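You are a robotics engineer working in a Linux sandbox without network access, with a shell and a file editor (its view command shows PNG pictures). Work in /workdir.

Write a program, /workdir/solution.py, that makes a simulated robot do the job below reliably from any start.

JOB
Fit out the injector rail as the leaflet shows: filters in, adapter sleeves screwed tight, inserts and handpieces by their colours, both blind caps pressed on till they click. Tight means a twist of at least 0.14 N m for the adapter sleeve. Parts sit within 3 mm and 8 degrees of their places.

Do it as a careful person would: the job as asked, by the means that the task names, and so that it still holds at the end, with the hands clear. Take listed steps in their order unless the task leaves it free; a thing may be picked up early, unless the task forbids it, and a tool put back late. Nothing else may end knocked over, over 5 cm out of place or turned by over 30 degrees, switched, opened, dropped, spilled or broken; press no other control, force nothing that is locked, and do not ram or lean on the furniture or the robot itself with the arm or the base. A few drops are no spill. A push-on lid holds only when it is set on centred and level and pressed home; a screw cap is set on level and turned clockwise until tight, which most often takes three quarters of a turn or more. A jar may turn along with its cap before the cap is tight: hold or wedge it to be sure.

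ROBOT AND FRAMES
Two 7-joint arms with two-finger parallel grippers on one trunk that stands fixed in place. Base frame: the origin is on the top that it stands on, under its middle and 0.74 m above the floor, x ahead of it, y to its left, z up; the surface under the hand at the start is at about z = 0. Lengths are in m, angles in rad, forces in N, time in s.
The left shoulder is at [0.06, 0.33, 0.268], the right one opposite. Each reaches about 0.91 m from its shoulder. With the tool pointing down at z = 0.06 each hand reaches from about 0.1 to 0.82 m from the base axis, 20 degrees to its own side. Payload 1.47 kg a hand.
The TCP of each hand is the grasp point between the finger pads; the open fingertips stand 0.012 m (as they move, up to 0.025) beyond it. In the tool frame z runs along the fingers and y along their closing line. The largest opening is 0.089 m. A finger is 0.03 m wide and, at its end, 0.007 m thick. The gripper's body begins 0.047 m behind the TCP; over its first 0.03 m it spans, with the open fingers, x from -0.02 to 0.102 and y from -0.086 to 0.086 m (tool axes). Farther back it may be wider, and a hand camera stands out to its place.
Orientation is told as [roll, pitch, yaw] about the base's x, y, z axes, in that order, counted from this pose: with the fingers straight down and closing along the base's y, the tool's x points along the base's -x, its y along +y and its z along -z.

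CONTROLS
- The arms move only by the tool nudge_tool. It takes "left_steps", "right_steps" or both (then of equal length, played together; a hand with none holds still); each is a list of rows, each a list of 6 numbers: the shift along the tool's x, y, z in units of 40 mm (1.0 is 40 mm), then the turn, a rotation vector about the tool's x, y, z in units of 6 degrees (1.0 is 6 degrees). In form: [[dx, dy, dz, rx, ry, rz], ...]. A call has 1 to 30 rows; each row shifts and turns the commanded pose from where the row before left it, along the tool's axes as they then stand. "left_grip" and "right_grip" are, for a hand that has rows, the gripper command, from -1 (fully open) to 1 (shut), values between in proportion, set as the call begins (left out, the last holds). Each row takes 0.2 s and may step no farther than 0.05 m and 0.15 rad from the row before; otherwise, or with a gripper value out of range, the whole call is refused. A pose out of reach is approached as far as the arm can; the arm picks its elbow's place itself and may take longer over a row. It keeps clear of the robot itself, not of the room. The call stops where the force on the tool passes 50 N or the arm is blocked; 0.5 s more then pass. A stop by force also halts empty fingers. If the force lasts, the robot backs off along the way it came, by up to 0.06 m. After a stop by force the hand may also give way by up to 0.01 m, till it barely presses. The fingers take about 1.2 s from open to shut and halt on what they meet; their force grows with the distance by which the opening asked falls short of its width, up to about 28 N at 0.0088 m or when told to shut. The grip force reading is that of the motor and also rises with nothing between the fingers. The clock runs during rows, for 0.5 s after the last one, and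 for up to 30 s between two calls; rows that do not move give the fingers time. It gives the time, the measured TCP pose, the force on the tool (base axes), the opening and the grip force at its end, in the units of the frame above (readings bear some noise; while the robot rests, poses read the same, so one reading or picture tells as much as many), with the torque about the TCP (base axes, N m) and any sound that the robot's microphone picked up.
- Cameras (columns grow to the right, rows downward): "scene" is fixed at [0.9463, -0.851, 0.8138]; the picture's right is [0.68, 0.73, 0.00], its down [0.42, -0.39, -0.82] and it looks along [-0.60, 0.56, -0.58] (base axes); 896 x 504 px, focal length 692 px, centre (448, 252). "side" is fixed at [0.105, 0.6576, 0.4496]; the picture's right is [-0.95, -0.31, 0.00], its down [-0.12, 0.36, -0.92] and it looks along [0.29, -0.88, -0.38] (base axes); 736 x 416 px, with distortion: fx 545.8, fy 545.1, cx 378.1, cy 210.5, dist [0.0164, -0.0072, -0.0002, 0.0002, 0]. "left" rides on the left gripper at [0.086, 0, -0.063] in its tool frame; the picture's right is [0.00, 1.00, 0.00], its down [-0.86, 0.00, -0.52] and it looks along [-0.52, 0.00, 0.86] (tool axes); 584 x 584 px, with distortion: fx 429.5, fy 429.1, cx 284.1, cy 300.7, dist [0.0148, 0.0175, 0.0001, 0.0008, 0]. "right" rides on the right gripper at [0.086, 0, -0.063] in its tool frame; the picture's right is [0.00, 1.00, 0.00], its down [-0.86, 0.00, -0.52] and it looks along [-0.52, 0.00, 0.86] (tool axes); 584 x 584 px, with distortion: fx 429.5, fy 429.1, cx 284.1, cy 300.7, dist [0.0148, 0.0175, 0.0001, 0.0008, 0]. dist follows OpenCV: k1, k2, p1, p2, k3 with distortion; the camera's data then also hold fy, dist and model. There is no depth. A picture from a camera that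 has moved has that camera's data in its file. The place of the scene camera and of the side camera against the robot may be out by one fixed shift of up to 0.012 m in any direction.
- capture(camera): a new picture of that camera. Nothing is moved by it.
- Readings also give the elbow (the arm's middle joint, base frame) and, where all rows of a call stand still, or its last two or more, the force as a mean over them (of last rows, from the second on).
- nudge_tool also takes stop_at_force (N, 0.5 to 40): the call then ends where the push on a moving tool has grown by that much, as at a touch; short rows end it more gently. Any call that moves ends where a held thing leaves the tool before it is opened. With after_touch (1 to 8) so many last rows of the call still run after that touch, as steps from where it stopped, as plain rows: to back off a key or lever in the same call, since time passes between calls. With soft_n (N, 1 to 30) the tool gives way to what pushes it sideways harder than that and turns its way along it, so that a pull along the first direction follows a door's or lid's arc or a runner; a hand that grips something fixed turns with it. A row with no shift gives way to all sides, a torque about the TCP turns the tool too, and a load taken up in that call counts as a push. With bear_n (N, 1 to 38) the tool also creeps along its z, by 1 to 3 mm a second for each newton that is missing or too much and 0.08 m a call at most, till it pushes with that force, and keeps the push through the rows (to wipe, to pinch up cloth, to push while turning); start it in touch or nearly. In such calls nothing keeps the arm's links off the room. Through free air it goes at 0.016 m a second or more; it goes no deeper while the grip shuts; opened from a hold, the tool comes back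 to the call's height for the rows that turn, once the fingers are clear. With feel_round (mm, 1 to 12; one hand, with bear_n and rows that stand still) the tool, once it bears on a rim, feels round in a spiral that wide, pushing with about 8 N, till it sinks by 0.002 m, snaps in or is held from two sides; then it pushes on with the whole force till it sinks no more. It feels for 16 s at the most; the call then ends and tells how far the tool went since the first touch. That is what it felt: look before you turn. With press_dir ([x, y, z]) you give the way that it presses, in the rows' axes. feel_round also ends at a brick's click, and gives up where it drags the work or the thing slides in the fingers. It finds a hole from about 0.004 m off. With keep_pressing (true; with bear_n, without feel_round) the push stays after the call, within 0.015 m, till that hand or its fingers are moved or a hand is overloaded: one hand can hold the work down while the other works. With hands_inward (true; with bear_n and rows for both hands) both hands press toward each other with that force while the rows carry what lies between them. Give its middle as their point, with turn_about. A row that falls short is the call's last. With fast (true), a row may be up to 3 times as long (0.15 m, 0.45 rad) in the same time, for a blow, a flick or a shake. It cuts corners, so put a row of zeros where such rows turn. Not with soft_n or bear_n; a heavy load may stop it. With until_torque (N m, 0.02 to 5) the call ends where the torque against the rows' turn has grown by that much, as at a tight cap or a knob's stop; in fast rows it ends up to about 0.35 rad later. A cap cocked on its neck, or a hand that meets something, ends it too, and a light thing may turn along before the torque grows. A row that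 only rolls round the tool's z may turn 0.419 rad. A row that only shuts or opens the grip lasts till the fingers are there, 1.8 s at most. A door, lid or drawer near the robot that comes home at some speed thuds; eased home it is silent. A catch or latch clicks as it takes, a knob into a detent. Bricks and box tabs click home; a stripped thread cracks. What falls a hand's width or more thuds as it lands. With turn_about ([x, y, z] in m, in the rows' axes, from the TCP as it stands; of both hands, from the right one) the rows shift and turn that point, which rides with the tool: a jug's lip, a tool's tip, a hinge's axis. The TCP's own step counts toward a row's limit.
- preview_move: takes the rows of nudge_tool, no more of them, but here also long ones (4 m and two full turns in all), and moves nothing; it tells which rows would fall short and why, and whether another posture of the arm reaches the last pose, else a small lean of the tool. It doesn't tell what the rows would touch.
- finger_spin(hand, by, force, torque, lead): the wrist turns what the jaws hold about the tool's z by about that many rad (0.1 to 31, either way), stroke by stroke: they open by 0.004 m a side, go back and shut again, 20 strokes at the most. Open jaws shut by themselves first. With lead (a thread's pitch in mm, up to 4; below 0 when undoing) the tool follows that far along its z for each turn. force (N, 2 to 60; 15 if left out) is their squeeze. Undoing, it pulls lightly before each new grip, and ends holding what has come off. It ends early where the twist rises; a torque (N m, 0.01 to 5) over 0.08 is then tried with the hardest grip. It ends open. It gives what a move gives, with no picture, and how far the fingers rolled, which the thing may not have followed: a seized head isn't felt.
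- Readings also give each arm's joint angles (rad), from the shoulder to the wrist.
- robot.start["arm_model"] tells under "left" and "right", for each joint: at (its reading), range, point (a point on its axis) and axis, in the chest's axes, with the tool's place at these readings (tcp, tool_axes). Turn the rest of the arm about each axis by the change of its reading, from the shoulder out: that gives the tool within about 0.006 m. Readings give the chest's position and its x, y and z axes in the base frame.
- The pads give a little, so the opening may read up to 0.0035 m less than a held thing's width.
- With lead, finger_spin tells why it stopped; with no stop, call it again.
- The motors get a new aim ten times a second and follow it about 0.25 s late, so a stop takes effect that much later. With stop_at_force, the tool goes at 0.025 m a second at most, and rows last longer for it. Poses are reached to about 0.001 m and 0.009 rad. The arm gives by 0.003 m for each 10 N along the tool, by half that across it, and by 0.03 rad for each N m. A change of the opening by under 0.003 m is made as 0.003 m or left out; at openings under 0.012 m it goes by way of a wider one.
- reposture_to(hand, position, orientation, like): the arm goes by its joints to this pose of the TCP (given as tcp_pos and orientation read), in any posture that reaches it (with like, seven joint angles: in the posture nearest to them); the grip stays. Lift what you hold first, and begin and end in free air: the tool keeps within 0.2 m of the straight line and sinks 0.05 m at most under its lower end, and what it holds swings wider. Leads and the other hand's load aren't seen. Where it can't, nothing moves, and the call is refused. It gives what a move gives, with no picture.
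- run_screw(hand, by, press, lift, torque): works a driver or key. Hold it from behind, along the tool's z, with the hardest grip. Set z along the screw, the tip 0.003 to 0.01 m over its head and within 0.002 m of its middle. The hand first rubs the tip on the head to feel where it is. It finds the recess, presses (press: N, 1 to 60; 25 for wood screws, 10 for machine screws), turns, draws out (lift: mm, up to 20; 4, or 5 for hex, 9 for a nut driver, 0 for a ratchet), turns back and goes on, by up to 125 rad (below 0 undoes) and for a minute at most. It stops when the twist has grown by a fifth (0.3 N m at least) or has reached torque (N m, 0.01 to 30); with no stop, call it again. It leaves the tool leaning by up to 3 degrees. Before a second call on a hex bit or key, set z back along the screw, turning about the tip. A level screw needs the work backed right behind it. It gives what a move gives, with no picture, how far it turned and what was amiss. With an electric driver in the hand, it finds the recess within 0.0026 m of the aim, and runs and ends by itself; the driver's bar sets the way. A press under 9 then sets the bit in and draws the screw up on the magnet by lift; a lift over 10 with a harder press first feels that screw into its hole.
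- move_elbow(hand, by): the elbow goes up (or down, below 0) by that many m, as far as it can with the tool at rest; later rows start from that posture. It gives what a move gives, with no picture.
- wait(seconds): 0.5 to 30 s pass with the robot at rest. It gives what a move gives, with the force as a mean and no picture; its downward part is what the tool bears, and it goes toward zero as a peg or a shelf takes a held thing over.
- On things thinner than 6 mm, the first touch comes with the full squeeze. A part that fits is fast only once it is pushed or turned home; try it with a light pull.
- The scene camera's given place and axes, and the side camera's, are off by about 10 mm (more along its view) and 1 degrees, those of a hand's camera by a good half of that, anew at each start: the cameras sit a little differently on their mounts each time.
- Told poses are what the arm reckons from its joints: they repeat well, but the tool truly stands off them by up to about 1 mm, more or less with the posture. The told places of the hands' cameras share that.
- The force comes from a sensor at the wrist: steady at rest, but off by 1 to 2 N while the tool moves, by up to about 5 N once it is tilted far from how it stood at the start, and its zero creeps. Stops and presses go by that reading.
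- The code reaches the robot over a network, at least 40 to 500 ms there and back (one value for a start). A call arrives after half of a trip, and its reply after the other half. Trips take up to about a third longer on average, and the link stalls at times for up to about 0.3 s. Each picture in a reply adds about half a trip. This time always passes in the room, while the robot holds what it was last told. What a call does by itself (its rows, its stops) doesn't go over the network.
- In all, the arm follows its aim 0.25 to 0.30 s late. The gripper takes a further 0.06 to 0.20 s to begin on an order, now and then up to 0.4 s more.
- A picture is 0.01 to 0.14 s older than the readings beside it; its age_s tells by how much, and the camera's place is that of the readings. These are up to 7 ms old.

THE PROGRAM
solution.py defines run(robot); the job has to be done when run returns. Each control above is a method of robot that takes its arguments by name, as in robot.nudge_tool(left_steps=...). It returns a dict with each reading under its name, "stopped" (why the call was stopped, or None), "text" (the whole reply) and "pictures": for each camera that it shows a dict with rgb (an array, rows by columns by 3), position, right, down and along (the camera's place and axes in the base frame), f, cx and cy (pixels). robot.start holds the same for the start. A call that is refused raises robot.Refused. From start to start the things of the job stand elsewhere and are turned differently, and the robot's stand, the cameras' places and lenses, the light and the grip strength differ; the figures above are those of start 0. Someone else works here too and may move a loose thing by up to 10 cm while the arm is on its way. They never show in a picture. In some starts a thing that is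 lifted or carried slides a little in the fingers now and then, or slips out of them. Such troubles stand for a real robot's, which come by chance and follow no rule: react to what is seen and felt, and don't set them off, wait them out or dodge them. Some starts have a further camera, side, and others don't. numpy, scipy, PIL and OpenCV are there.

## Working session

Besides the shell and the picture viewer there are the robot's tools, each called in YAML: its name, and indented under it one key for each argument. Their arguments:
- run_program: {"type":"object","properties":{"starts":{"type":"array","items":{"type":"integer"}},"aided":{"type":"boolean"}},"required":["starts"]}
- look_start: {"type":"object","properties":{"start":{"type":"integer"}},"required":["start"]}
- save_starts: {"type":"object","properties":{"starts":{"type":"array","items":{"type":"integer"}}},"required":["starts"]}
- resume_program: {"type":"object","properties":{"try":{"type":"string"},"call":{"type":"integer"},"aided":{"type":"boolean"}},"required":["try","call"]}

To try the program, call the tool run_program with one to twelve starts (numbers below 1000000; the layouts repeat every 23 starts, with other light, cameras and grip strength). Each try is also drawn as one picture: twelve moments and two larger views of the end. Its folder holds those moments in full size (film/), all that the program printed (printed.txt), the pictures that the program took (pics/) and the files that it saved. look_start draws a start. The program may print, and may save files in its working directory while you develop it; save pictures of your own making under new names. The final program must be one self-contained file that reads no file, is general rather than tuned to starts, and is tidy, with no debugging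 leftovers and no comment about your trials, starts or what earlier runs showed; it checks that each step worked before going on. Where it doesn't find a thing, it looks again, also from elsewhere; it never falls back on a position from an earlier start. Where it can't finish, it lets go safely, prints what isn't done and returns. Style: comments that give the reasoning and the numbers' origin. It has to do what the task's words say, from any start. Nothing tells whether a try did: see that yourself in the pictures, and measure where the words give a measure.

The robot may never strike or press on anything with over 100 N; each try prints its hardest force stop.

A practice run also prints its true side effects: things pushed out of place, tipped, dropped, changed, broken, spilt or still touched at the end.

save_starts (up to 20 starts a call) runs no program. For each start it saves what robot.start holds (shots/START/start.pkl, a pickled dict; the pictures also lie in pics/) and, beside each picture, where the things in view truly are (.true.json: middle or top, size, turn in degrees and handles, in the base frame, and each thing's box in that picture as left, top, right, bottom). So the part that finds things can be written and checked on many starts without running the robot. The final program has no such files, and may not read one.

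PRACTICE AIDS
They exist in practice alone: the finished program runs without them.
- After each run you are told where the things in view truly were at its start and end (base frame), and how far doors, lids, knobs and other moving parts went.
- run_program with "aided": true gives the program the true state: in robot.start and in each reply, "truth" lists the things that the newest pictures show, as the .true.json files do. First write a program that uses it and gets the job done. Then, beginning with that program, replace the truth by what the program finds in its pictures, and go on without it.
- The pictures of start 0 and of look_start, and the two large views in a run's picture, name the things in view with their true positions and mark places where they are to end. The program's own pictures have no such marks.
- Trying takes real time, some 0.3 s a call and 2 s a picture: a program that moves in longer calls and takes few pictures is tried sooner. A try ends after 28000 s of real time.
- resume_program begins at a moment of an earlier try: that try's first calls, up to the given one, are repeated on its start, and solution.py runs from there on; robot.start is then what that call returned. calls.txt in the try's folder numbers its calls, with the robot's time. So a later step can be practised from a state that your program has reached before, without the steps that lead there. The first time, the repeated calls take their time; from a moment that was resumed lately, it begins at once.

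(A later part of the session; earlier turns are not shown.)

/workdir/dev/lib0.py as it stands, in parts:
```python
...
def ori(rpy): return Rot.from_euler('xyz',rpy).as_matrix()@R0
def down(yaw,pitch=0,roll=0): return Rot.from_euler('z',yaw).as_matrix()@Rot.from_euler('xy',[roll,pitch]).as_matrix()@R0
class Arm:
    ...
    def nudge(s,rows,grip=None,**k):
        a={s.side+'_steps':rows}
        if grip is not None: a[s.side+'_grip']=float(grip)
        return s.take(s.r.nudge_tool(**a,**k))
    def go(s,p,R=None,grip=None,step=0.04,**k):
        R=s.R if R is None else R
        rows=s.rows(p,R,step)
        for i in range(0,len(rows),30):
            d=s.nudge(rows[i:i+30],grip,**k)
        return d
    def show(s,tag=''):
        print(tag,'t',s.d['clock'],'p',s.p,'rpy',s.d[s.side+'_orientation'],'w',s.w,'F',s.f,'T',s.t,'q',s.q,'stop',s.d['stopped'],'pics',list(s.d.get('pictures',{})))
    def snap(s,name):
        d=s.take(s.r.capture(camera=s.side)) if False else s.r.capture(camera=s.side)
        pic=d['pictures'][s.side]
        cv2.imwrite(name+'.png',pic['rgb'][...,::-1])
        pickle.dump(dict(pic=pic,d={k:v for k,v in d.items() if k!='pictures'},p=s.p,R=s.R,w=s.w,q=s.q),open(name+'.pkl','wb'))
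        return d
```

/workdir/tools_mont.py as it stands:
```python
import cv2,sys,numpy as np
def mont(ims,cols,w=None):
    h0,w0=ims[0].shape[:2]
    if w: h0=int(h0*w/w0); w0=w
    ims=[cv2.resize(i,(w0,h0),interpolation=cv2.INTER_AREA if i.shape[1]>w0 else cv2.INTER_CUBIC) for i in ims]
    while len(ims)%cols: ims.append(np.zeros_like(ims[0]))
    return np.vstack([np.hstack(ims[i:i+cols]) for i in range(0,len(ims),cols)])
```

```bash
cd /workdir; ls runs/003_start0 runs/003_start0/* | head -70; head -c 3500 runs/003_start0/printed.txt; cat runs/003_start0/calls.txt | cut -c1-220 | head -30
```

```text
runs/003_start0/calls.txt
runs/003_start0/film.png
runs/003_start0/leaf0.pkl
runs/003_start0/leaf0.png
runs/003_start0/leaf1.pkl
runs/003_start0/leaf1.png
runs/003_start0/leaf2.pkl
runs/003_start0/leaf2.png
runs/003_start0/leaf3.pkl
runs/003_start0/leaf3.png
runs/003_start0/leaf4.pkl
runs/003_start0/leaf4.png
runs/003_start0/left0.pkl
runs/003_start0/left0.png
runs/003_start0/left1.pkl
runs/003_start0/left1.png
runs/003_start0/left2.pkl
runs/003_start0/left2.png
runs/003_start0/printed.txt
runs/003_start0/rail0.pkl
runs/003_start0/rail0.png
runs/003_start0/rail1.pkl
runs/003_start0/rail1.png
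runs/003_start0/rail2.pkl
runs/003_start0/rail2.png
runs/003_start0/rail3.pkl
runs/003_start0/rail3.png
runs/003_start0/rail4.pkl
runs/003_start0/rail4.png
runs/003_start0/rail5.pkl
runs/003_start0/rail5.png
runs/003_start0/solution.py

runs/003_start0:
calls.txt
film
film.png
leaf0.pkl
leaf0.png
leaf1.pkl
leaf1.png
leaf2.pkl
leaf2.png
leaf3.pkl
leaf3.png
leaf4.pkl
leaf4.png
left0.pkl
left0.png
left1.pkl
left1.png
left2.pkl
left2.png
pics
printed.txt
rail0.pkl
rail0.png
rail1.pkl
rail1.png
rail2.pkl
rail2.png
rail3.pkl
rail3.png
rail4.pkl
rail4.png
rail5.pkl
rail5.png
solution.py

runs/003_start0/film:
['Refused', 'start'] /workdir/runs/003_start0 ['.link', 'solution.py', 'printed.txt', 'pics']
L t 2.2 p [0.3496 0.25   0.3005] rpy [0.0, 0.0, 0.0] w 0.0889 F [-0.1 -0.1 -0.1] T [ 0.02 -0.01  0.01] q [ 0.309 -0.616 -0.03   2.382 -0.017  1.377 -2.854] stop None pics []
clock: 2.2
left_tcp_pos: [0.3496, 0.25, 0.3005]
left_orientation: [0.0, 0.0, 0.0]
left_contact_force: [-0.1, -0.1, -0.1]
left_wrist_torque: [0.02, -0.01, 0.01]
left_width: 0.0889
left_grip_force: 0.2
left_joint angles: [0.309, -0.616, -0.03, 2.382, -0.017, 1.377, -2.854]
left_elbow: [-0.06, 0.3702, 0.537]
right_tcp_pos: [0.3708, -0.3733, 0.3147]
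right_orientation: [0.002, 0.002, 0.002]
right_contact_force: [0.0, 0.0, 0.1]
right_wrist_torque: [0.0, 0.0, 0.0]
right_width: 0.0889
right_grip_force: 0.0
right_joint angles: [-0.81, -0.661, 0.487, 2.295, 0.293, 1.457, 2.69]
right_elbow: [-0.021, -0.209, 0.5281]
left joints allow a turn about the tool's z of: [1.745, -6.283]
chest position: [0.0, 0.0, 0.2681]
chest axes: [[1.0, 0.0001, 0.0], [-0.0001, 1.0, 0.0], [0.0, 0.0, 1.0]]
dict_keys(['stopped', 'text', 'clock', 'left_tcp_pos', 'left_orientation', 'left_contact_force', 'left_wrist_torque', 'left_width', 'left_grip_force', 'left_joint angles', 'left_elbow', 'right_tcp_pos', 'right_orientation', 'right_contact_force', 'right_wrist_torque', 'right_width', 'right_grip_force', 'right_joint angles', 'right_elbow', "left joints allow a turn about the tool's z of", 'chest position', 'chest axes', 'truth', 'pictures'])
leaf t 5.6 p [ 0.3997 -0.0995  0.2195] rpy [-0.005, -0.3, -0.002] w 0.0889 F [ 0.  -0.1 -0.2] T [ 0.01 -0.01  0.  ] q [-0.723 -1.084  1.143  2.419  0.958  1.162  3.068] stop None pics []
leaf t 8.4 p [ 0.4607 -0.2002  0.2605] rpy [0.002, -0.298, -0.002] w 0.0889 F [0.1 0.3 0.1] T [-0.05  0.01 -0.02] q [-0.939 -0.899  1.026  2.356  0.836  1.131  2.834] stop None pics []
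leaf t 12.6 p [ 0.4596 -0.0198  0.26  ] rpy [-0.002, -0.297, 0.004] w 0.0889 F [-0.1  0.3  0.3] T [-0.04  0.   -0.02] q [-1.541 -1.902  0.73   1.974  1.679  2.168  2.983] stop None pics []
leaf t 14.9 p [ 0.4525 -0.0413  0.2488] rpy [0.002, -0.298, 0.004] w 0.0889 F [-0.1  0.3  0.5] T [-0.03  0.   -0.03] q [-1.564 -1.984  0.696  2.068  1.709  2.224  2.936] stop None pics []
leaf t 17.1 p [ 0.4525 -0.0413  0.2479] rpy [0.0, -0.296, 0.003] w 0.0889 F [0.  0.1 0.2] T [-0.02  0.01 -0.01] q [-1.564 -1.984  0.698  2.066  1.707  2.224  2.936] stop None pics []
taken dict_keys(['stopped', 'text', 'taken', 'truth', 'pictures'])
rail t 19.4 p [ 0.4435 -0.0457  0.2481] rpy [0.0, -0.284, 0.004] w 0.0889 F [-0.1  0.5 -0.2] T [-0.07 -0.03 -0.03] q [-1.578 -2.005  0.668  2.087  1.707  2.269  2.923] stop None pics []
rail t 21.7 p [ 0.4435 -0.0457  0.2481] rpy [0.0, -0.284, 0.004] w 0.0889 F [-0.2  0.5 -0.2] T [-0.05 -0.04 -0.02] q [-1.578 -2.007  0.668  2.087  1.707  2.269  2.923] stop None pics []
rail t 23.9 p [ 0.4435 -0.0457  0.2481] rpy [0.0, -0.284, 0.004] w 0.0889 F [-0.2  0.4 -0.1] T [-0.06 -0.04 -0.02] q [-1.578 -2.007  0.668  2.087  1.707  2.269  2.923] stop None pics []
rail t 26.2 p [ 0.4435 -0.0457  0.2481] rpy [0.0, -0.284, 0.004] w 0.0889 F [-0.2  0.4 -0.2] T [-0.04 -0.04 -0.02] q [-1.578 -2.007  0.668  2.087  1.707  2.269  2.923] stop None pics []
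rail t 28.4 p [ 0.4435 -0.0457  0.2481] rpy [0.0, -0.284, 0.004] w 0.0889 F [-0.2  0.4 -0.3] T [-0.05 -0.04 -0.02] q [-1.578 -2.007  0.668  2.087  1.707  2.269  2.923] stop None pics []
rail t 33.4 p [ 0.2993 -0.4206  0.1599] rpy [-0.001, 0.007, -0.007] w 0.08891 2.2 s nudge_tool
2 3.2 s nudge_tool
3 5.6 s nudge_tool
4 5.8 s capture
5 6.9 s nudge_tool
6 8.4 s nudge_tool
7 8.7 s capture
8 9.7 s nudge_tool
9 12.6 s nudge_tool
10 12.8 s capture
11 13.9 s nudge_tool
12 14.9 s nudge_tool
13 15.1 s capture
14 16.2 s nudge_tool
15 17.1 s nudge_tool
16 17.3 s capture
17 18.4 s nudge_tool
18 19.4 s nudge_tool
19 19.6 s capture
20 20.7 s nudge_tool
21 21.7 s nudge_tool
22 21.9 s capture
23 23.0 s nudge_tool
24 23.9 s nudge_tool
25 24.1 s capture
26 25.2 s nudge_tool
27 26.2 s nudge_tool
28 26.4 s capture
29 27.4 s nudge_tool
30 28.4 s nudge_tool
```

View /workdir/runs/003_start0/film.png

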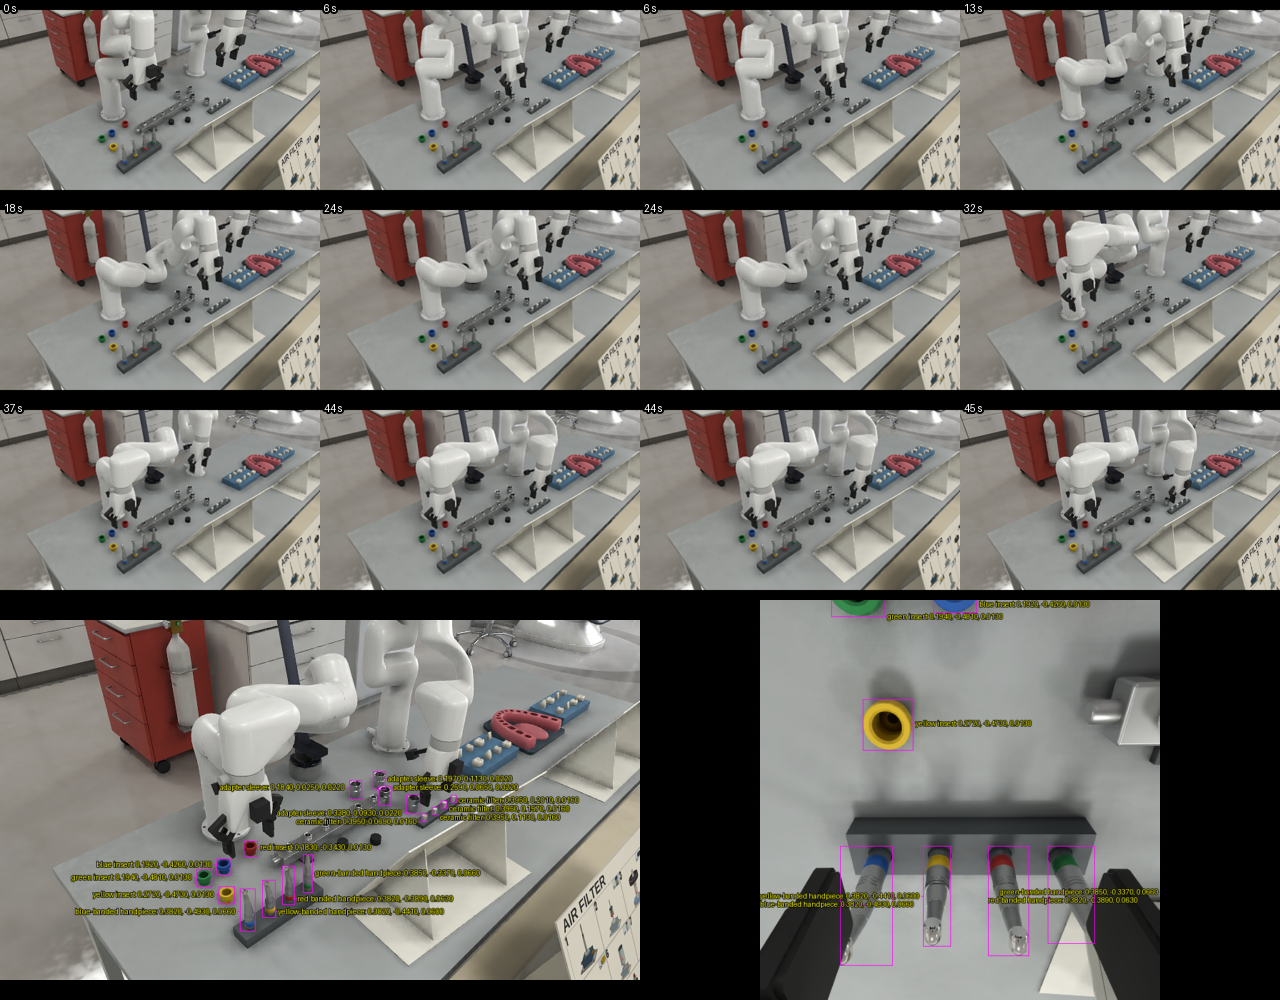

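```bash
cd /workdir; python3 -c "
from tools_mont import *
ims=[cv2.imread(f'runs/003_start0/{n}.png')[::-1,::-1] for n in ['leaf0','leaf1','leaf2','left1','left2','rail5']]
cv2.imwrite(f'tmp/m0.png',mont(ims,3,660))
"
```

```text
(no output)
```

View /workdir/tmp/m0.png

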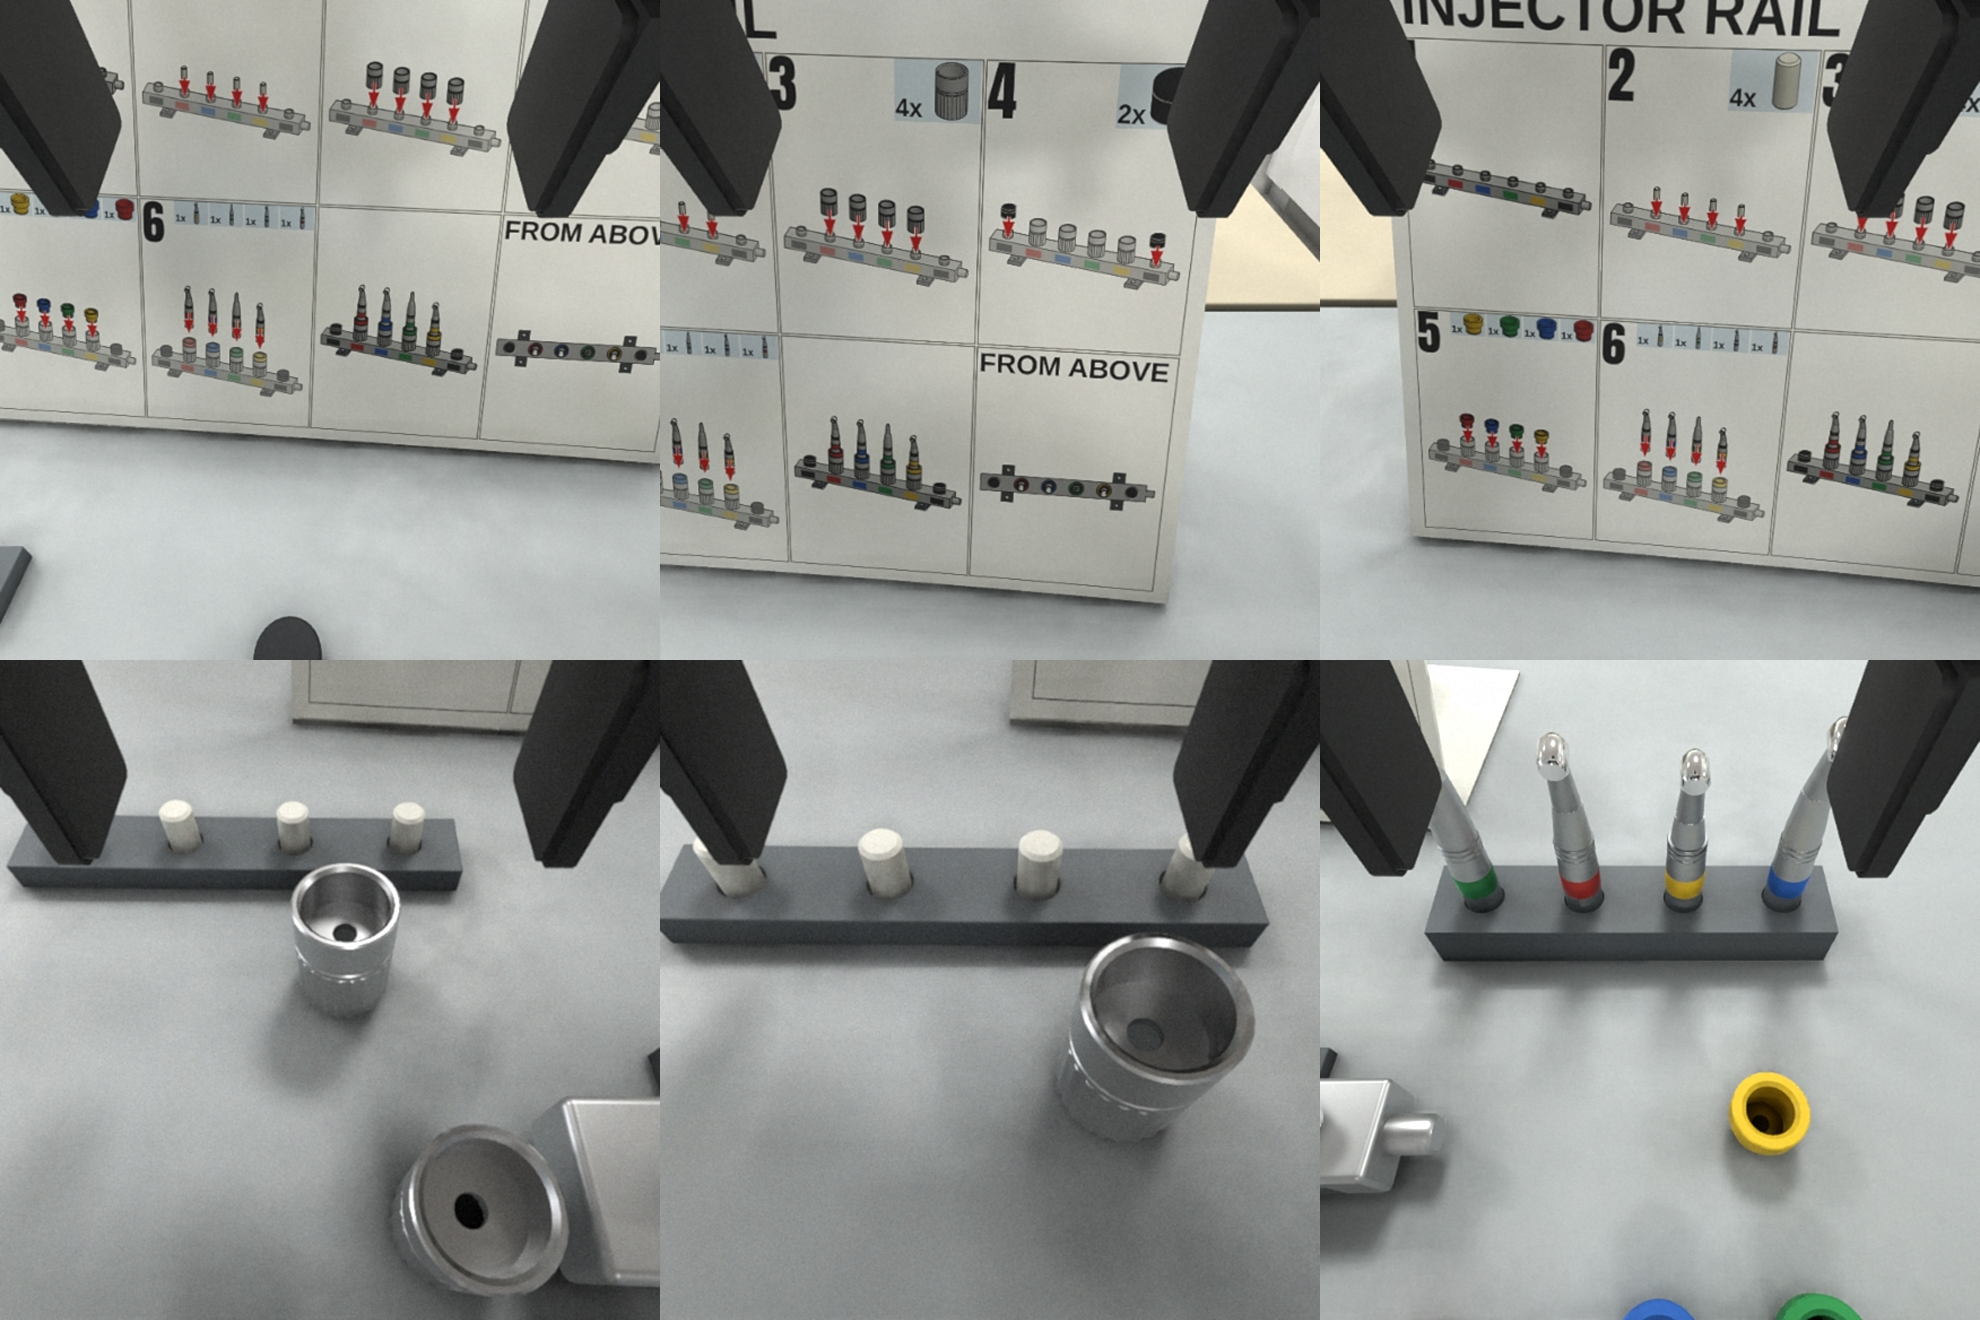

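```bash
cd /workdir; cat > dev/e2.py <<'E'
def run(robot):
    L=Arm(robot,'left'); R=Arm(robot,'right')
    d=robot.preview_move(left_steps=[[0,-5,3,0,0,0],[0,-8,0,0,0,0],[0,-8,0,0,0,0]]); print(d)
    d=robot.preview_move(right_steps=[[0,0,0,0,0,30]]); print(d)
    R.go([0.3,-0.6,0.3],down(0)); R.show('R')
    n=0
    def sn(tag):
        nonlocal n
        L.show(tag); L.snap(f'v{n:02d}'); n+=1
    L.go([0.30,0.25,0.25],down(0))
    for g in (-1,-0.5,0,0.5,1):
        L.nudge([[0]*6]*3,grip=g); sn('grip')
    L.nudge([[0]*6]*3,grip=-1)
    for (x,y,z,yaw) in [(0.27,-0.13,0.25,0),(0.27,-0.13,0.12,0),(0.26,-0.05,0.08,0),(0.26,-0.13,0.08,0),(0.26,-0.22,0.08,0),(0.35,-0.15,0.07,0),(0.26,-0.13,0.09,0.8),(0.26,-0.13,0.09,1.57),(0.26,-0.13,0.09,2.35),(0.26,-0.13,0.09,3.1),(0.26,-0.13,0.09,3.9),(0.26,-0.13,0.09,4.6)]:
        L.go([x,y,max(z,L.p[2])],down(yaw)); L.go([x,y,z],down(yaw)); sn('rail')
    for yaw in (3,1.5,0): L.go([0.26,-0.13,0.12],down(yaw))
    for (x,y,z,pit) in [(0.26,-0.13,0.09,-0.4),(0.28,-0.2,0.09,-0.4),(0.26,-0.13,0.09,0.4)]:
        L.go([x,y,z],down(0,pit)); sn('tilt')
    L.go([0.26,-0.13,0.2],down(0))
    L.go([0.30,0.25,0.25],down(0))
    R.go([0.33,-0.42,0.2],down(0))
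    for i,(x,y,z,yaw,pit) in enumerate([(0.36,-0.415,0.17,0,-0.6),(0.38,-0.415,0.16,-0.01,0),(0.38,-0.39,0.16,1.57,0),(0.38,-0.42,0.16,1.57,-0.6),(0.38,-0.42,0.16,3.1,-0.3)]):
        R.go([x,y,z],down(yaw,pit)); R.show('hp'); R.snap(f'h{i}')
E
cat dev/lib0.py dev/e2.py > solution.py
```

```text
(no output)
```

run_program:
  starts: [0]

```text
start 0: the program ran to its end; ended at 93 s after 73 calls; force stops 0; side effects: none; picture: runs/004_start0/film.png
truly, at the start (base frame, m): ceramic filter middle [0.395, 0.201, 0.016], turned -90.0 degrees; red insert middle [0.183, -0.343, 0.013], turned -77.0 degrees; red-banded handpiece middle [0.382, -0.389, 0.063], turned -180.0 degrees; ceramic filter middle [0.395, 0.157, 0.016], turned -90.0 degrees; blue insert middle [0.192, -0.426, 0.013], turned -68.0 degrees; blue-banded handpiece middle [0.382, -0.493, 0.066], turned 180.0 degrees; ceramic filter middle [0.395, 0.113, 0.016], turned -90.0 degrees; green insert middle [0.194, -0.481, 0.013], turned -95.0 degrees; green-banded handpiece middle [0.385, -0.337, 0.066], turned -180.0 degrees; ceramic filter middle [0.395, 0.069, 0.016], turned -90.0 degrees; yellow insert middle [0.272, -0.473, 0.013], turned -80.0 degrees; yellow-banded handpiece middle [0.382, -0.441, 0.06], turned -180.0 degrees; adapter sleeve middle [0.259, 0.065, 0.022], turned -127.0 degrees; adapter sleeve middle [0.197, 0.113, 0.022], turned -116.0 degrees; adapter sleeve middle [0.184, 0.025, 0.022], turned -63.0 degrees; adapter sleeve middle [0.338, 0.093, 0.022], turned -74.0 degrees
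truly, at the end (base frame, m): ceramic filter middle [0.395, 0.201, 0.016], turned -90.0 degrees; red insert middle [0.183, -0.343, 0.013], turned -77.0 degrees; red-banded handpiece middle [0.382, -0.389, 0.063], turned -180.0 degrees; ceramic filter middle [0.395, 0.157, 0.016], turned -90.0 degrees; blue insert middle [0.192, -0.426, 0.013], turned -68.0 degrees; blue-banded handpiece middle [0.382, -0.493, 0.066], turned 180.0 degrees; ceramic filter middle [0.395, 0.113, 0.016], turned -90.0 degrees; green insert middle [0.194, -0.481, 0.013], turned -95.0 degrees; green-banded handpiece middle [0.385, -0.337, 0.066], turned -180.0 degrees; ceramic filter middle [0.395, 0.069, 0.016], turned -90.0 degrees; yellow insert middle [0.272, -0.473, 0.013], turned -80.0 degrees; yellow-banded handpiece middle [0.382, -0.441, 0.06], turned -180.0 degrees; adapter sleeve middle [0.259, 0.065, 0.022], turned -127.0 degrees; adapter sleeve middle [0.197, 0.113, 0.022], turned -116.0 degrees; adapter sleeve middle [0.184, 0.025, 0.022], turned -63.0 degrees; adapter sleeve middle [0.338, 0.093, 0.022], turned -74.0 degrees
[-0.02 -0.04  0.  ] q [ 0.731  0.325  0.447  2.093 -0.204  0.763 -1.037] stop None pics []
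rail t 44.2 p [ 0.2597 -0.1303  0.0905] rpy [0.0, -0.002, 1.569] w 0.0885 F [-0.1  0.  -0.3] T [-0.01 -0.02  0.01] q [ 0.834  0.311  0.34   2.089 -0.15   0.766 -0.304] stop None pics []
rail t 47.4 p [ 0.26   -0.1313  0.091 ] rpy [0.0, 0.007, 2.344] w 0.0885 F [ 0.   0.  -0.1] T [-0.02  0.01  0.01] q [ 0.934  0.298  0.237  2.096 -0.103  0.752  0.438] stop None pics []
rail t 50.7 p [ 0.26   -0.129   0.0892] rpy [-0.002, -0.003, 3.101] w 0.0885 F [0.1 0.1 0. ] T [-0.02  0.02  0.01] q [ 1.025  0.295  0.14   2.096 -0.056  0.757  1.159] stop None pics []
rail t 53.9 p [ 0.2597 -0.1308  0.0899] rpy [-0.005, 0.0, -2.395] w 0.0885 F [-0.4  0.2 -0.3] T [-0.03 -0.05  0.01] q [ 1.171  0.297 -0.009  2.089  0.007  0.761  1.904] stop None pics []
rail t 57.2 p [ 0.2605 -0.1293  0.0898] rpy [0.001, -0.002, -1.681] w 0.0885 F [0.  0.1 0.1] T [-0.01  0.01  0.  ] q [ 1.257  0.29  -0.101  2.101  0.04   0.749  2.592] stop None pics []
tilt t 68.2 p [ 0.2601 -0.1301  0.0902] rpy [0.0, -0.399, 0.007] w 0.0885 F [ 0.1 -0.1  0.2] T [0.01 0.02 0.01] q [ 0.955  0.276  0.333  2.178 -0.75   0.728 -1.286] stop None pics []
tilt t 69.7 p [ 0.2769 -0.1944  0.0892] rpy [0.004, -0.398, -0.003] w 0.0885 F [-0.3  0.3 -0.2] T [-0.04 -0.05 -0.01] q [ 0.991  0.468  0.333  1.904 -0.754  0.827 -1.33 ] stop None pics []
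tilt t 72.2 p [ 0.2608 -0.1305  0.0903] rpy [-0.002, 0.396, -0.004] w 0.0885 F [ 0.1  0.1 -0.3] T [-0.01  0.04  0.01] q [ 0.48   0.508  0.614  1.894  0.068  1.021 -2.126] stop None pics []
hp t 81.8 p [ 0.3601 -0.4157  0.1707] rpy [0.002, -0.601, 0.0] w 0.0889 F [0.2 0.1 0.4] T [ 0.    0.05 -0.01] q [-0.738 -0.979  0.52   3.068  1.131  0.66   2.016] stop None pics []
hp t 83.8 p [ 0.3798 -0.415   0.1596] rpy [-0.004, 0.003, -0.014] w 0.0889 F [-0.4  0.2  0.4] T [-0.03 -0.05  0.01] q [-1.159 -0.585  0.866  2.601  0.513  1.012  2.48 ] stop None pics []
hp t 87.3 p [ 0.3804 -0.3896  0.1595] rpy [0.0, -0.002, 1.572] w 0.0889 F [ 0.5 -0.1  0.5] T [0.02 0.04 0.  ] q [-0.787 -0.482  0.588  2.634  0.326  0.944  1.121] stop None pics []
hp t 89.4 p [ 0.3792 -0.4205  0.1601] rpy [-0.004, -0.6, 1.573] w 0.0889 F [-0.1 -0.2  0.1] T [ 0.03  0.   -0.02] q [-0.852 -0.122  0.251  2.412  0.541  1.269  0.686] stop None pics []
hp t 92.9 p [ 0.3805 -0.419   0.1603] rpy [0.002, -0.3, 3.098] w 0.0889 F [-0.1 -0.1  0.2] T [ 0.02 -0.01 -0.01] q [-0.623 -0.147  0.38   2.363 -0.01   1.208 -0.206] stop None pics []
```

```bash
cd /workdir; head -c 2000 runs/004_start0/printed.txt; python3 -c "
from tools_mont import *
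ims=[cv2.imread(f'runs/004_start0/{n}.png') for n in ['v02','v04','v05','v06','v08','v10','v12','v14','v17']]
cv2.imwrite(f'tmp/m0.png',mont(ims,3,584))
ims=[cv2.imread(f'runs/004_start0/{n}.png') for n in ['h0','h2','h3']]
cv2.imwrite(f'tmp/m1.png',mont(ims,3,640))
"
```

```text
{'stopped': None, 'text': 'left hand would fall short: row 2, 3 (row 2: the arm is stretched; short by 0.285 m and 0.0 rad; no clear posture reaches the last pose from here)', 'left hand would fall short': 'row 2, 3 (row 2: the arm is stretched; short by 0.285 m and 0.0 rad; no clear posture reaches the last pose from here)', 'pictures': {}}
{'stopped': None, 'text': "right hand would fall short: row 1 (row 1: the arm would meet the robot's body; short by 0.0 m and 1.588 rad; another posture of the arm reaches the last pose)", 'right hand would fall short': "row 1 (row 1: the arm would meet the robot's body; short by 0.0 m and 1.588 rad; another posture of the arm reaches the last pose)", 'pictures': {}}
R t 3.1 p [ 0.3006 -0.5995  0.3003] rpy [0.002, 0.002, 0.002] w 0.0889 F [-0.1  0.3  0.2] T [-0.05 -0.01  0.  ] q [-1.002 -0.401  0.133  2.224  0.054  1.319  2.246] stop None pics []
grip t 7.0 p [0.3002 0.2499 0.2499] rpy [0.0, 0.002, 0.0] w 0.0889 F [0.2 0.1 0. ] T [-0.01  0.03  0.01] q [ 0.346 -0.799 -0.019  2.63  -0.014  1.312 -2.806] stop None pics []
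grip t 9.3 p [0.3002 0.2499 0.2499] rpy [0.0, 0.0, 0.0] w 0.0667 F [ 0.2  0.4 -0.1] T [-0.05  0.03  0.  ] q [ 0.346 -0.799 -0.019  2.63  -0.014  1.312 -2.806] stop None pics []
grip t 11.3 p [0.3002 0.2498 0.2498] rpy [0.0, 0.0, 0.0] w 0.0441 F [0.1 0.1 0.1] T [0.   0.02 0.  ] q [ 0.346 -0.799 -0.019  2.63  -0.014  1.312 -2.806] stop None pics []
grip t 13.5 p [0.3002 0.2498 0.2498] rpy [0.0, 0.002, 0.0] w 0.0218 F [ 0.3  0.  -0.1] T [0.   0.05 0.  ] q [ 0.346 -0.799 -0.019  2.63  -0.014  1.312 -2.806] stop None pics []
grip t 15.6 p [0.3002 0.2498 0.2497] rpy [0.0, 0.002, 0.0] w 0.0 F [0.1 0.  0. ] T [0.01 0.02 0.  ] q [ 0.346 -0.799 -0.019  2.63  -0.014  1.311 -2.806] stop None pics []
rail t 24.0 p [ 0.2694 -0.1313  0.2492] rpy [0.002, -0.002, 0.0] w 0.0885 F [ 0.1  0.1 -0.1] T [-0.02  0.01  0.  ] q [ 0.585  0.133  0.593  1.847 -0.082  1.189 -1.937] stop None pics []
rail t 26.9 p [ 0.2704 -0.1308  0.1199] rpy 
```

View /workdir/tmp/m0.png

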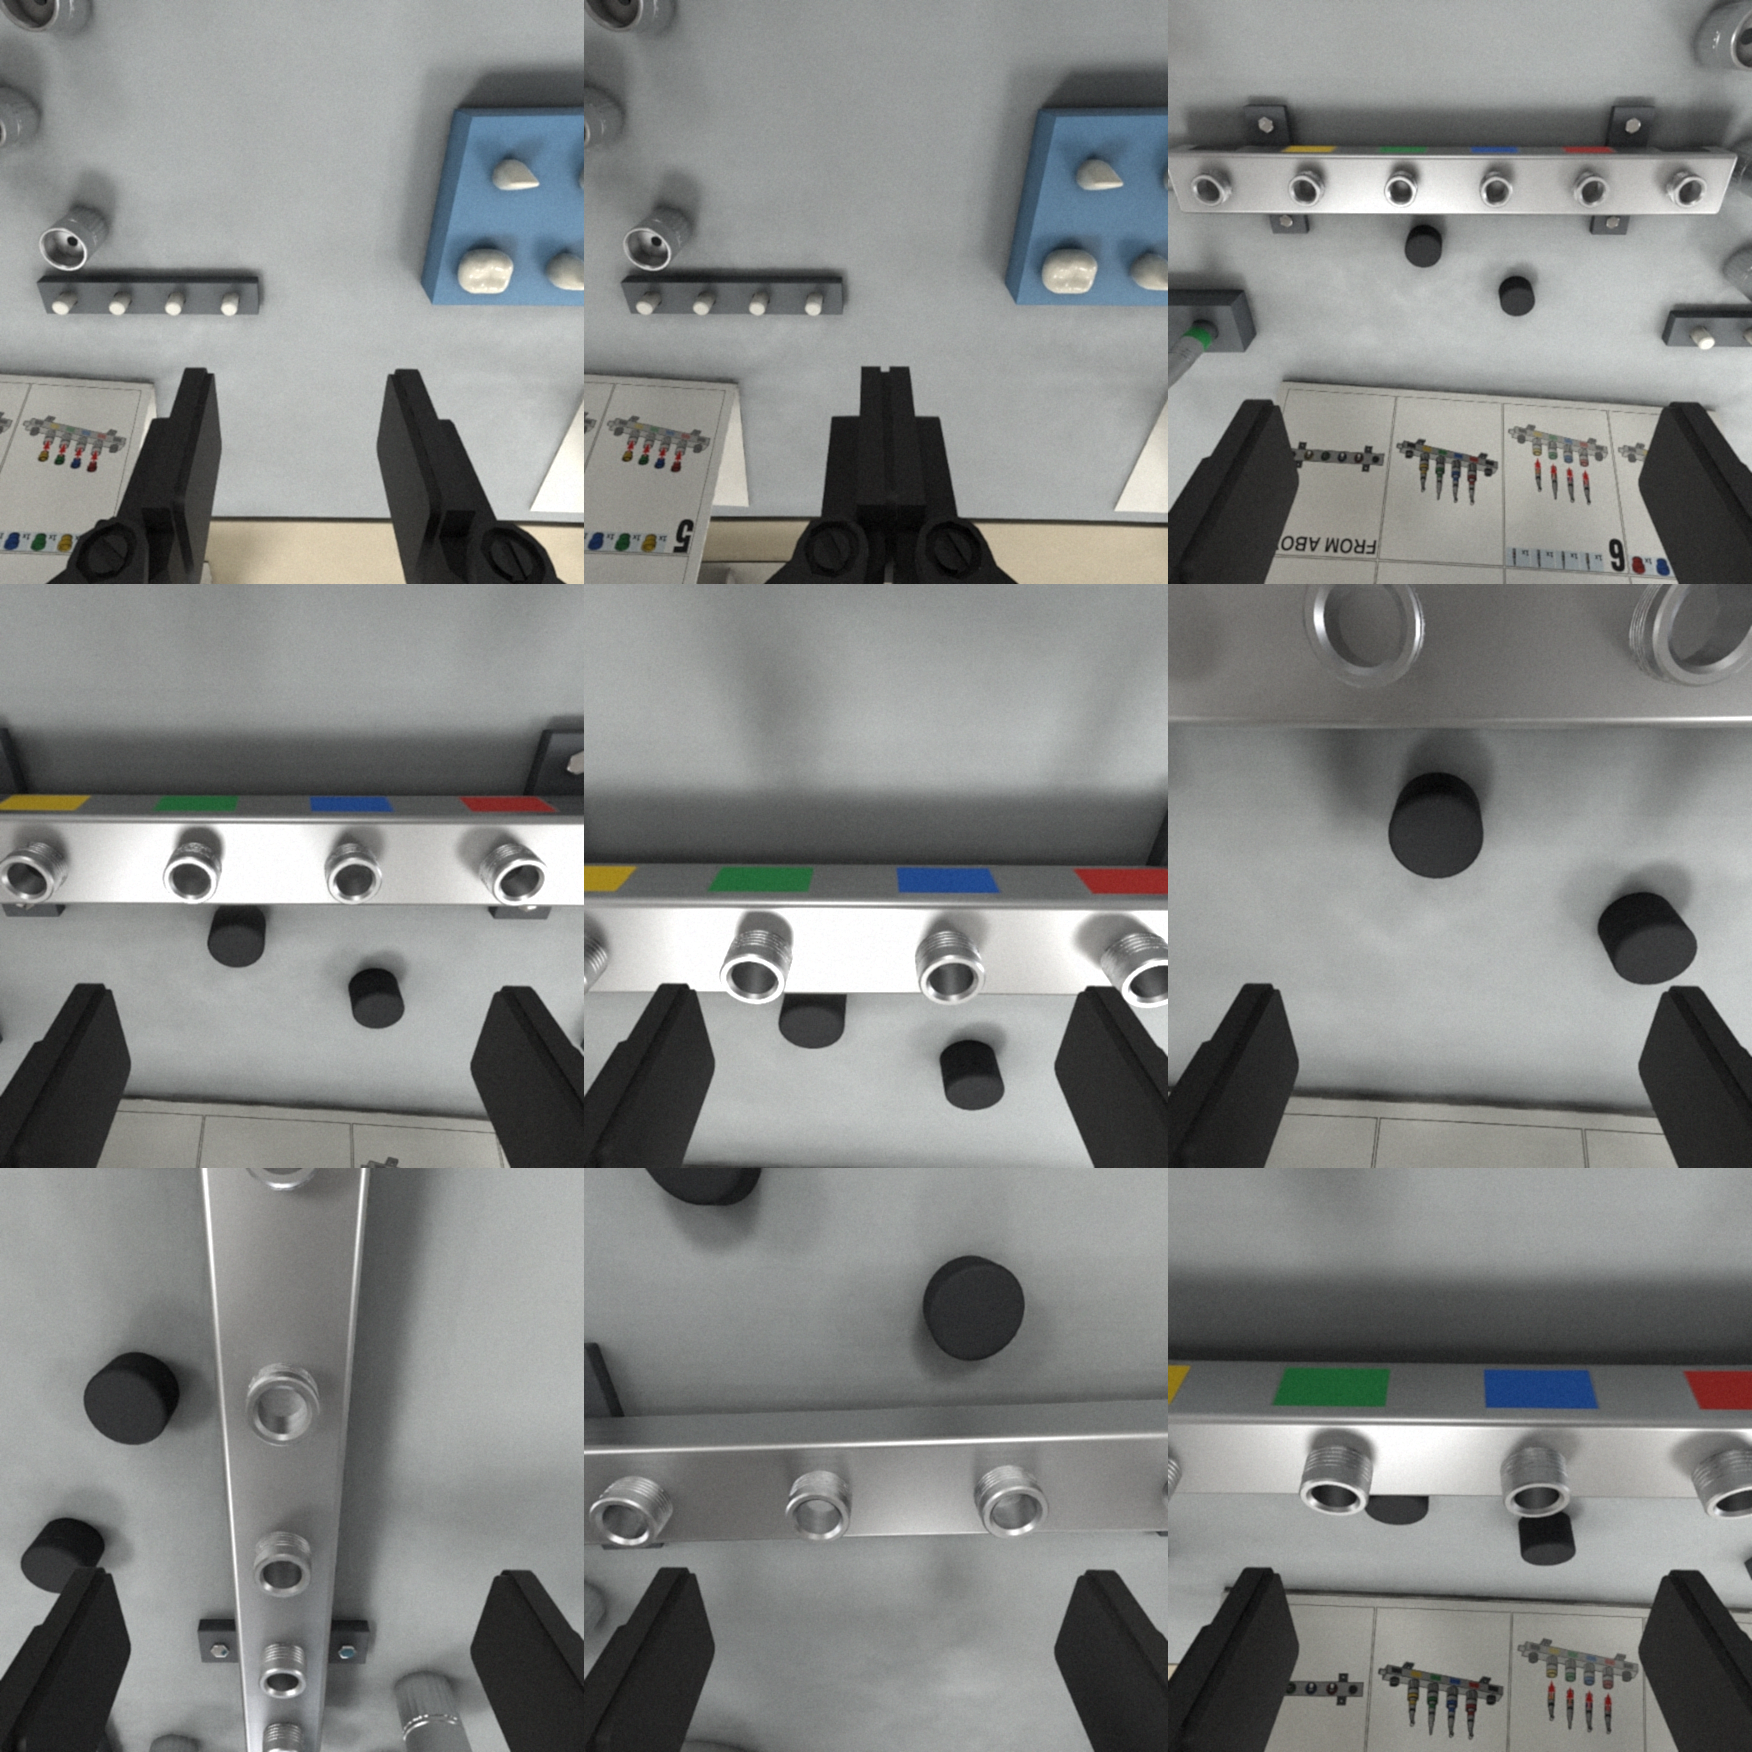

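View /workdir/tmp/m1.png

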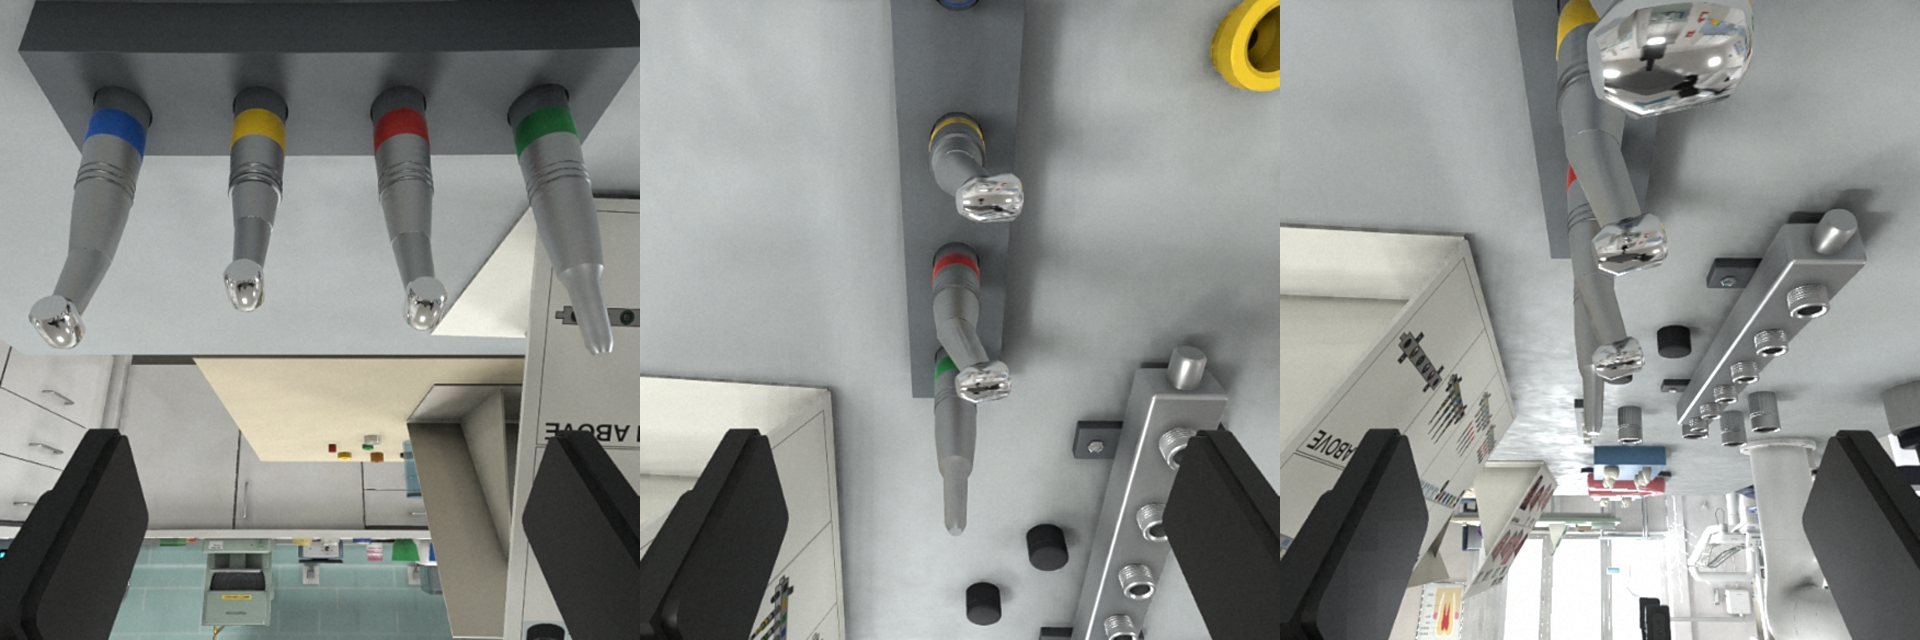

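```bash
cd /workdir; python3 - <<'E'
import sys; sys.path.insert(0,'dev')
from lib0 import *
from tools_mont import mont
ims=[]
for s in list(range(24)):
    d=pickle.load(open(f'/workdir/shots/{s}/start.pkl','rb'))
    for h in ('left','right'):
        pic=d['pictures'][h]; R=ori(d[h+'_orientation']); p=np.array(d[h+'_tcp_pos'])
        if s<7: print(s,h,R.T@(pic['position']-p),R.T@pic['along'],R.T@pic['right'],pic['f'],pic['cx'],pic['cy'],pic['rgb'].shape,pic.get('dist'),d[h+'_orientation'],d[h+'_width'])
        if h=='left' or s in(22,): 
            im=pic['rgb'][...,::-1].copy(); cv2.putText(im,str(s),(10,50),0,1.8,(0,255,255),3); ims.append(im)
    if s in (1,22): print(d['left_joint angles'],d['right_joint angles'],d['left_orientation'],d['right_orientation'])
cv2.imwrite('tmp/m0.png',mont(ims,7,270))
E
```

```text
0 left [ 0.086  -0.0007 -0.0626] [-0.5182 -0.0005  0.8552] [-0.0018  1.     -0.0006] 429.5 284.1 300.7 (584, 584, 3) [0.0148 0.0175 0.0001 0.0008 0.    ] [0.001, 0.0, 0.0] 0.0889
0 right [ 0.0863  0.0005 -0.0634] [-0.5179 -0.0012  0.8554] [-0.0014  1.      0.0006] 429.5 284.1 300.7 (584, 584, 3) [0.0148 0.0175 0.0001 0.0008 0.    ] [0.002, 0.002, 0.002] 0.0889
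1 left [ 0.0864 -0.0006 -0.0628] [-0.5161  0.0003  0.8565] [0.0011 1.     0.0003] 429.5 284.1 300.7 (584, 584, 3) [0.0148 0.0175 0.0001 0.0008 0.    ] [0.002, -0.002, -0.004] 0.0887
1 right [ 0.0861  0.0003 -0.0633] [-0.516   0.0006  0.8566] [0.0013 1.     0.0002] 429.5 284.1 300.7 (584, 584, 3) [0.0148 0.0175 0.0001 0.0008 0.    ] [0.0, 0.0, 0.0] 0.0887
[0.48, 0.017, 0.119, 1.646, -0.003, 1.478, -2.546] [-1.22, -0.267, 0.122, 2.002, 0.031, 1.407, 2.033] [0.002, -0.002, -0.004] [0.0, 0.0, 0.0]
2 left [ 0.0859 -0.0005 -0.0628] [-0.5174  0.      0.8558] [0.0009 1.     0.0005] 429.5 284.1 300.7 (584, 584, 3) [0.0148 0.0175 0.0001 0.0008 0.    ] [0.0, 0.0, 0.0] 0.0889
2 right [ 0.0861  0.0005 -0.0632] [-0.517  -0.0007  0.856 ] [0.001  1.     0.0015] 429.5 284.1 300.7 (584, 584, 3) [0.0148 0.0175 0.0001 0.0008 0.    ] [0.009, 0.0, -0.002] 0.0889
3 left [ 0.0861 -0.0006 -0.063 ] [-0.5192  0.0002  0.8546] [ 0.      1.     -0.0003] 429.5 284.1 300.7 (584, 584, 3) [0.0148 0.0175 0.0001 0.0008 0.    ] [0.0, 0.0, 0.0] 0.0887
3 right [ 0.0838  0.0002 -0.0592] [-0.519   0.0007  0.8548] [-0.0004  1.     -0.0011] 429.5 284.1 300.7 (584, 584, 3) [0.0148 0.0175 0.0001 0.0008 0.    ] [0.0, -0.002, 0.0] 0.0887
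4 left [ 0.0864 -0.0005 -0.0628] [-0.5173 -0.0002  0.8558] [0.0008 1.     0.0007] 429.5 284.1 300.7 (584, 584, 3) [0.0148 0.0175 0.0001 0.0008 0.    ] [0.0, 0.0, 0.0] 0.0888
4 right [ 0.0863  0.0005 -0.0635] [-0.5166  0.0004  0.8562] [-0.0003  1.     -0.0007] 429.5 284.1 300.7 (584, 584, 3) [0.0148 0.0175 0.0001 0.0008 0.    ] [0.0, 0.0, 0.001] 0.0888
5 left [ 0.0861 -0.0004 -0.063 ] [-0.5169  0.0002  0.8561] [-0.0002  1.     -0.0003] 429.5 284.1 300.7 (584, 584, 3) [0.0148 0.0175 0.0001 0.0008 0.    ] [0.0, 0.0, 0.0] 0.0889
5 right [ 0.0861  0.0003 -0.0633] [-0.5166  0.0003  0.8561] [-0.0003  1.     -0.0005] 429.5 284.1 300.7 (584, 584, 3) [0.0148 0.0175 0.0001 0.0008 0.    ] [0.0, -0.001, 0.002] 0.0889
6 left [ 0.0862 -0.0008 -0.063 ] [-0.517   0.0018  0.8559] [ 0.0005  1.     -0.0018] 429.5 284.1 300.7 (584, 584, 3) [0.0148 0.0175 0.0001 0.0008 0.    ] [0.0, 0.0, 0.0] 0.0888
6 right [ 0.0863  0.0002 -0.063 ] [-0.5176  0.0012  0.8556] [ 0.0007  1.     -0.001 ] 429.5 284.1 300.7 (584, 584, 3) [0.0148 0.0175 0.0001 0.0008 0.    ] [0.0, 0.0, 0.0] 0.0888
[-0.775, -0.379, 0.187, 2.044, 0.068, 1.468, 2.532] [0.506, 0.161, 0.206, 1.525, -0.033, 1.459, -2.428] [0.0, 0.0, -0.002] [0.0, 0.0, 0.0]
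```

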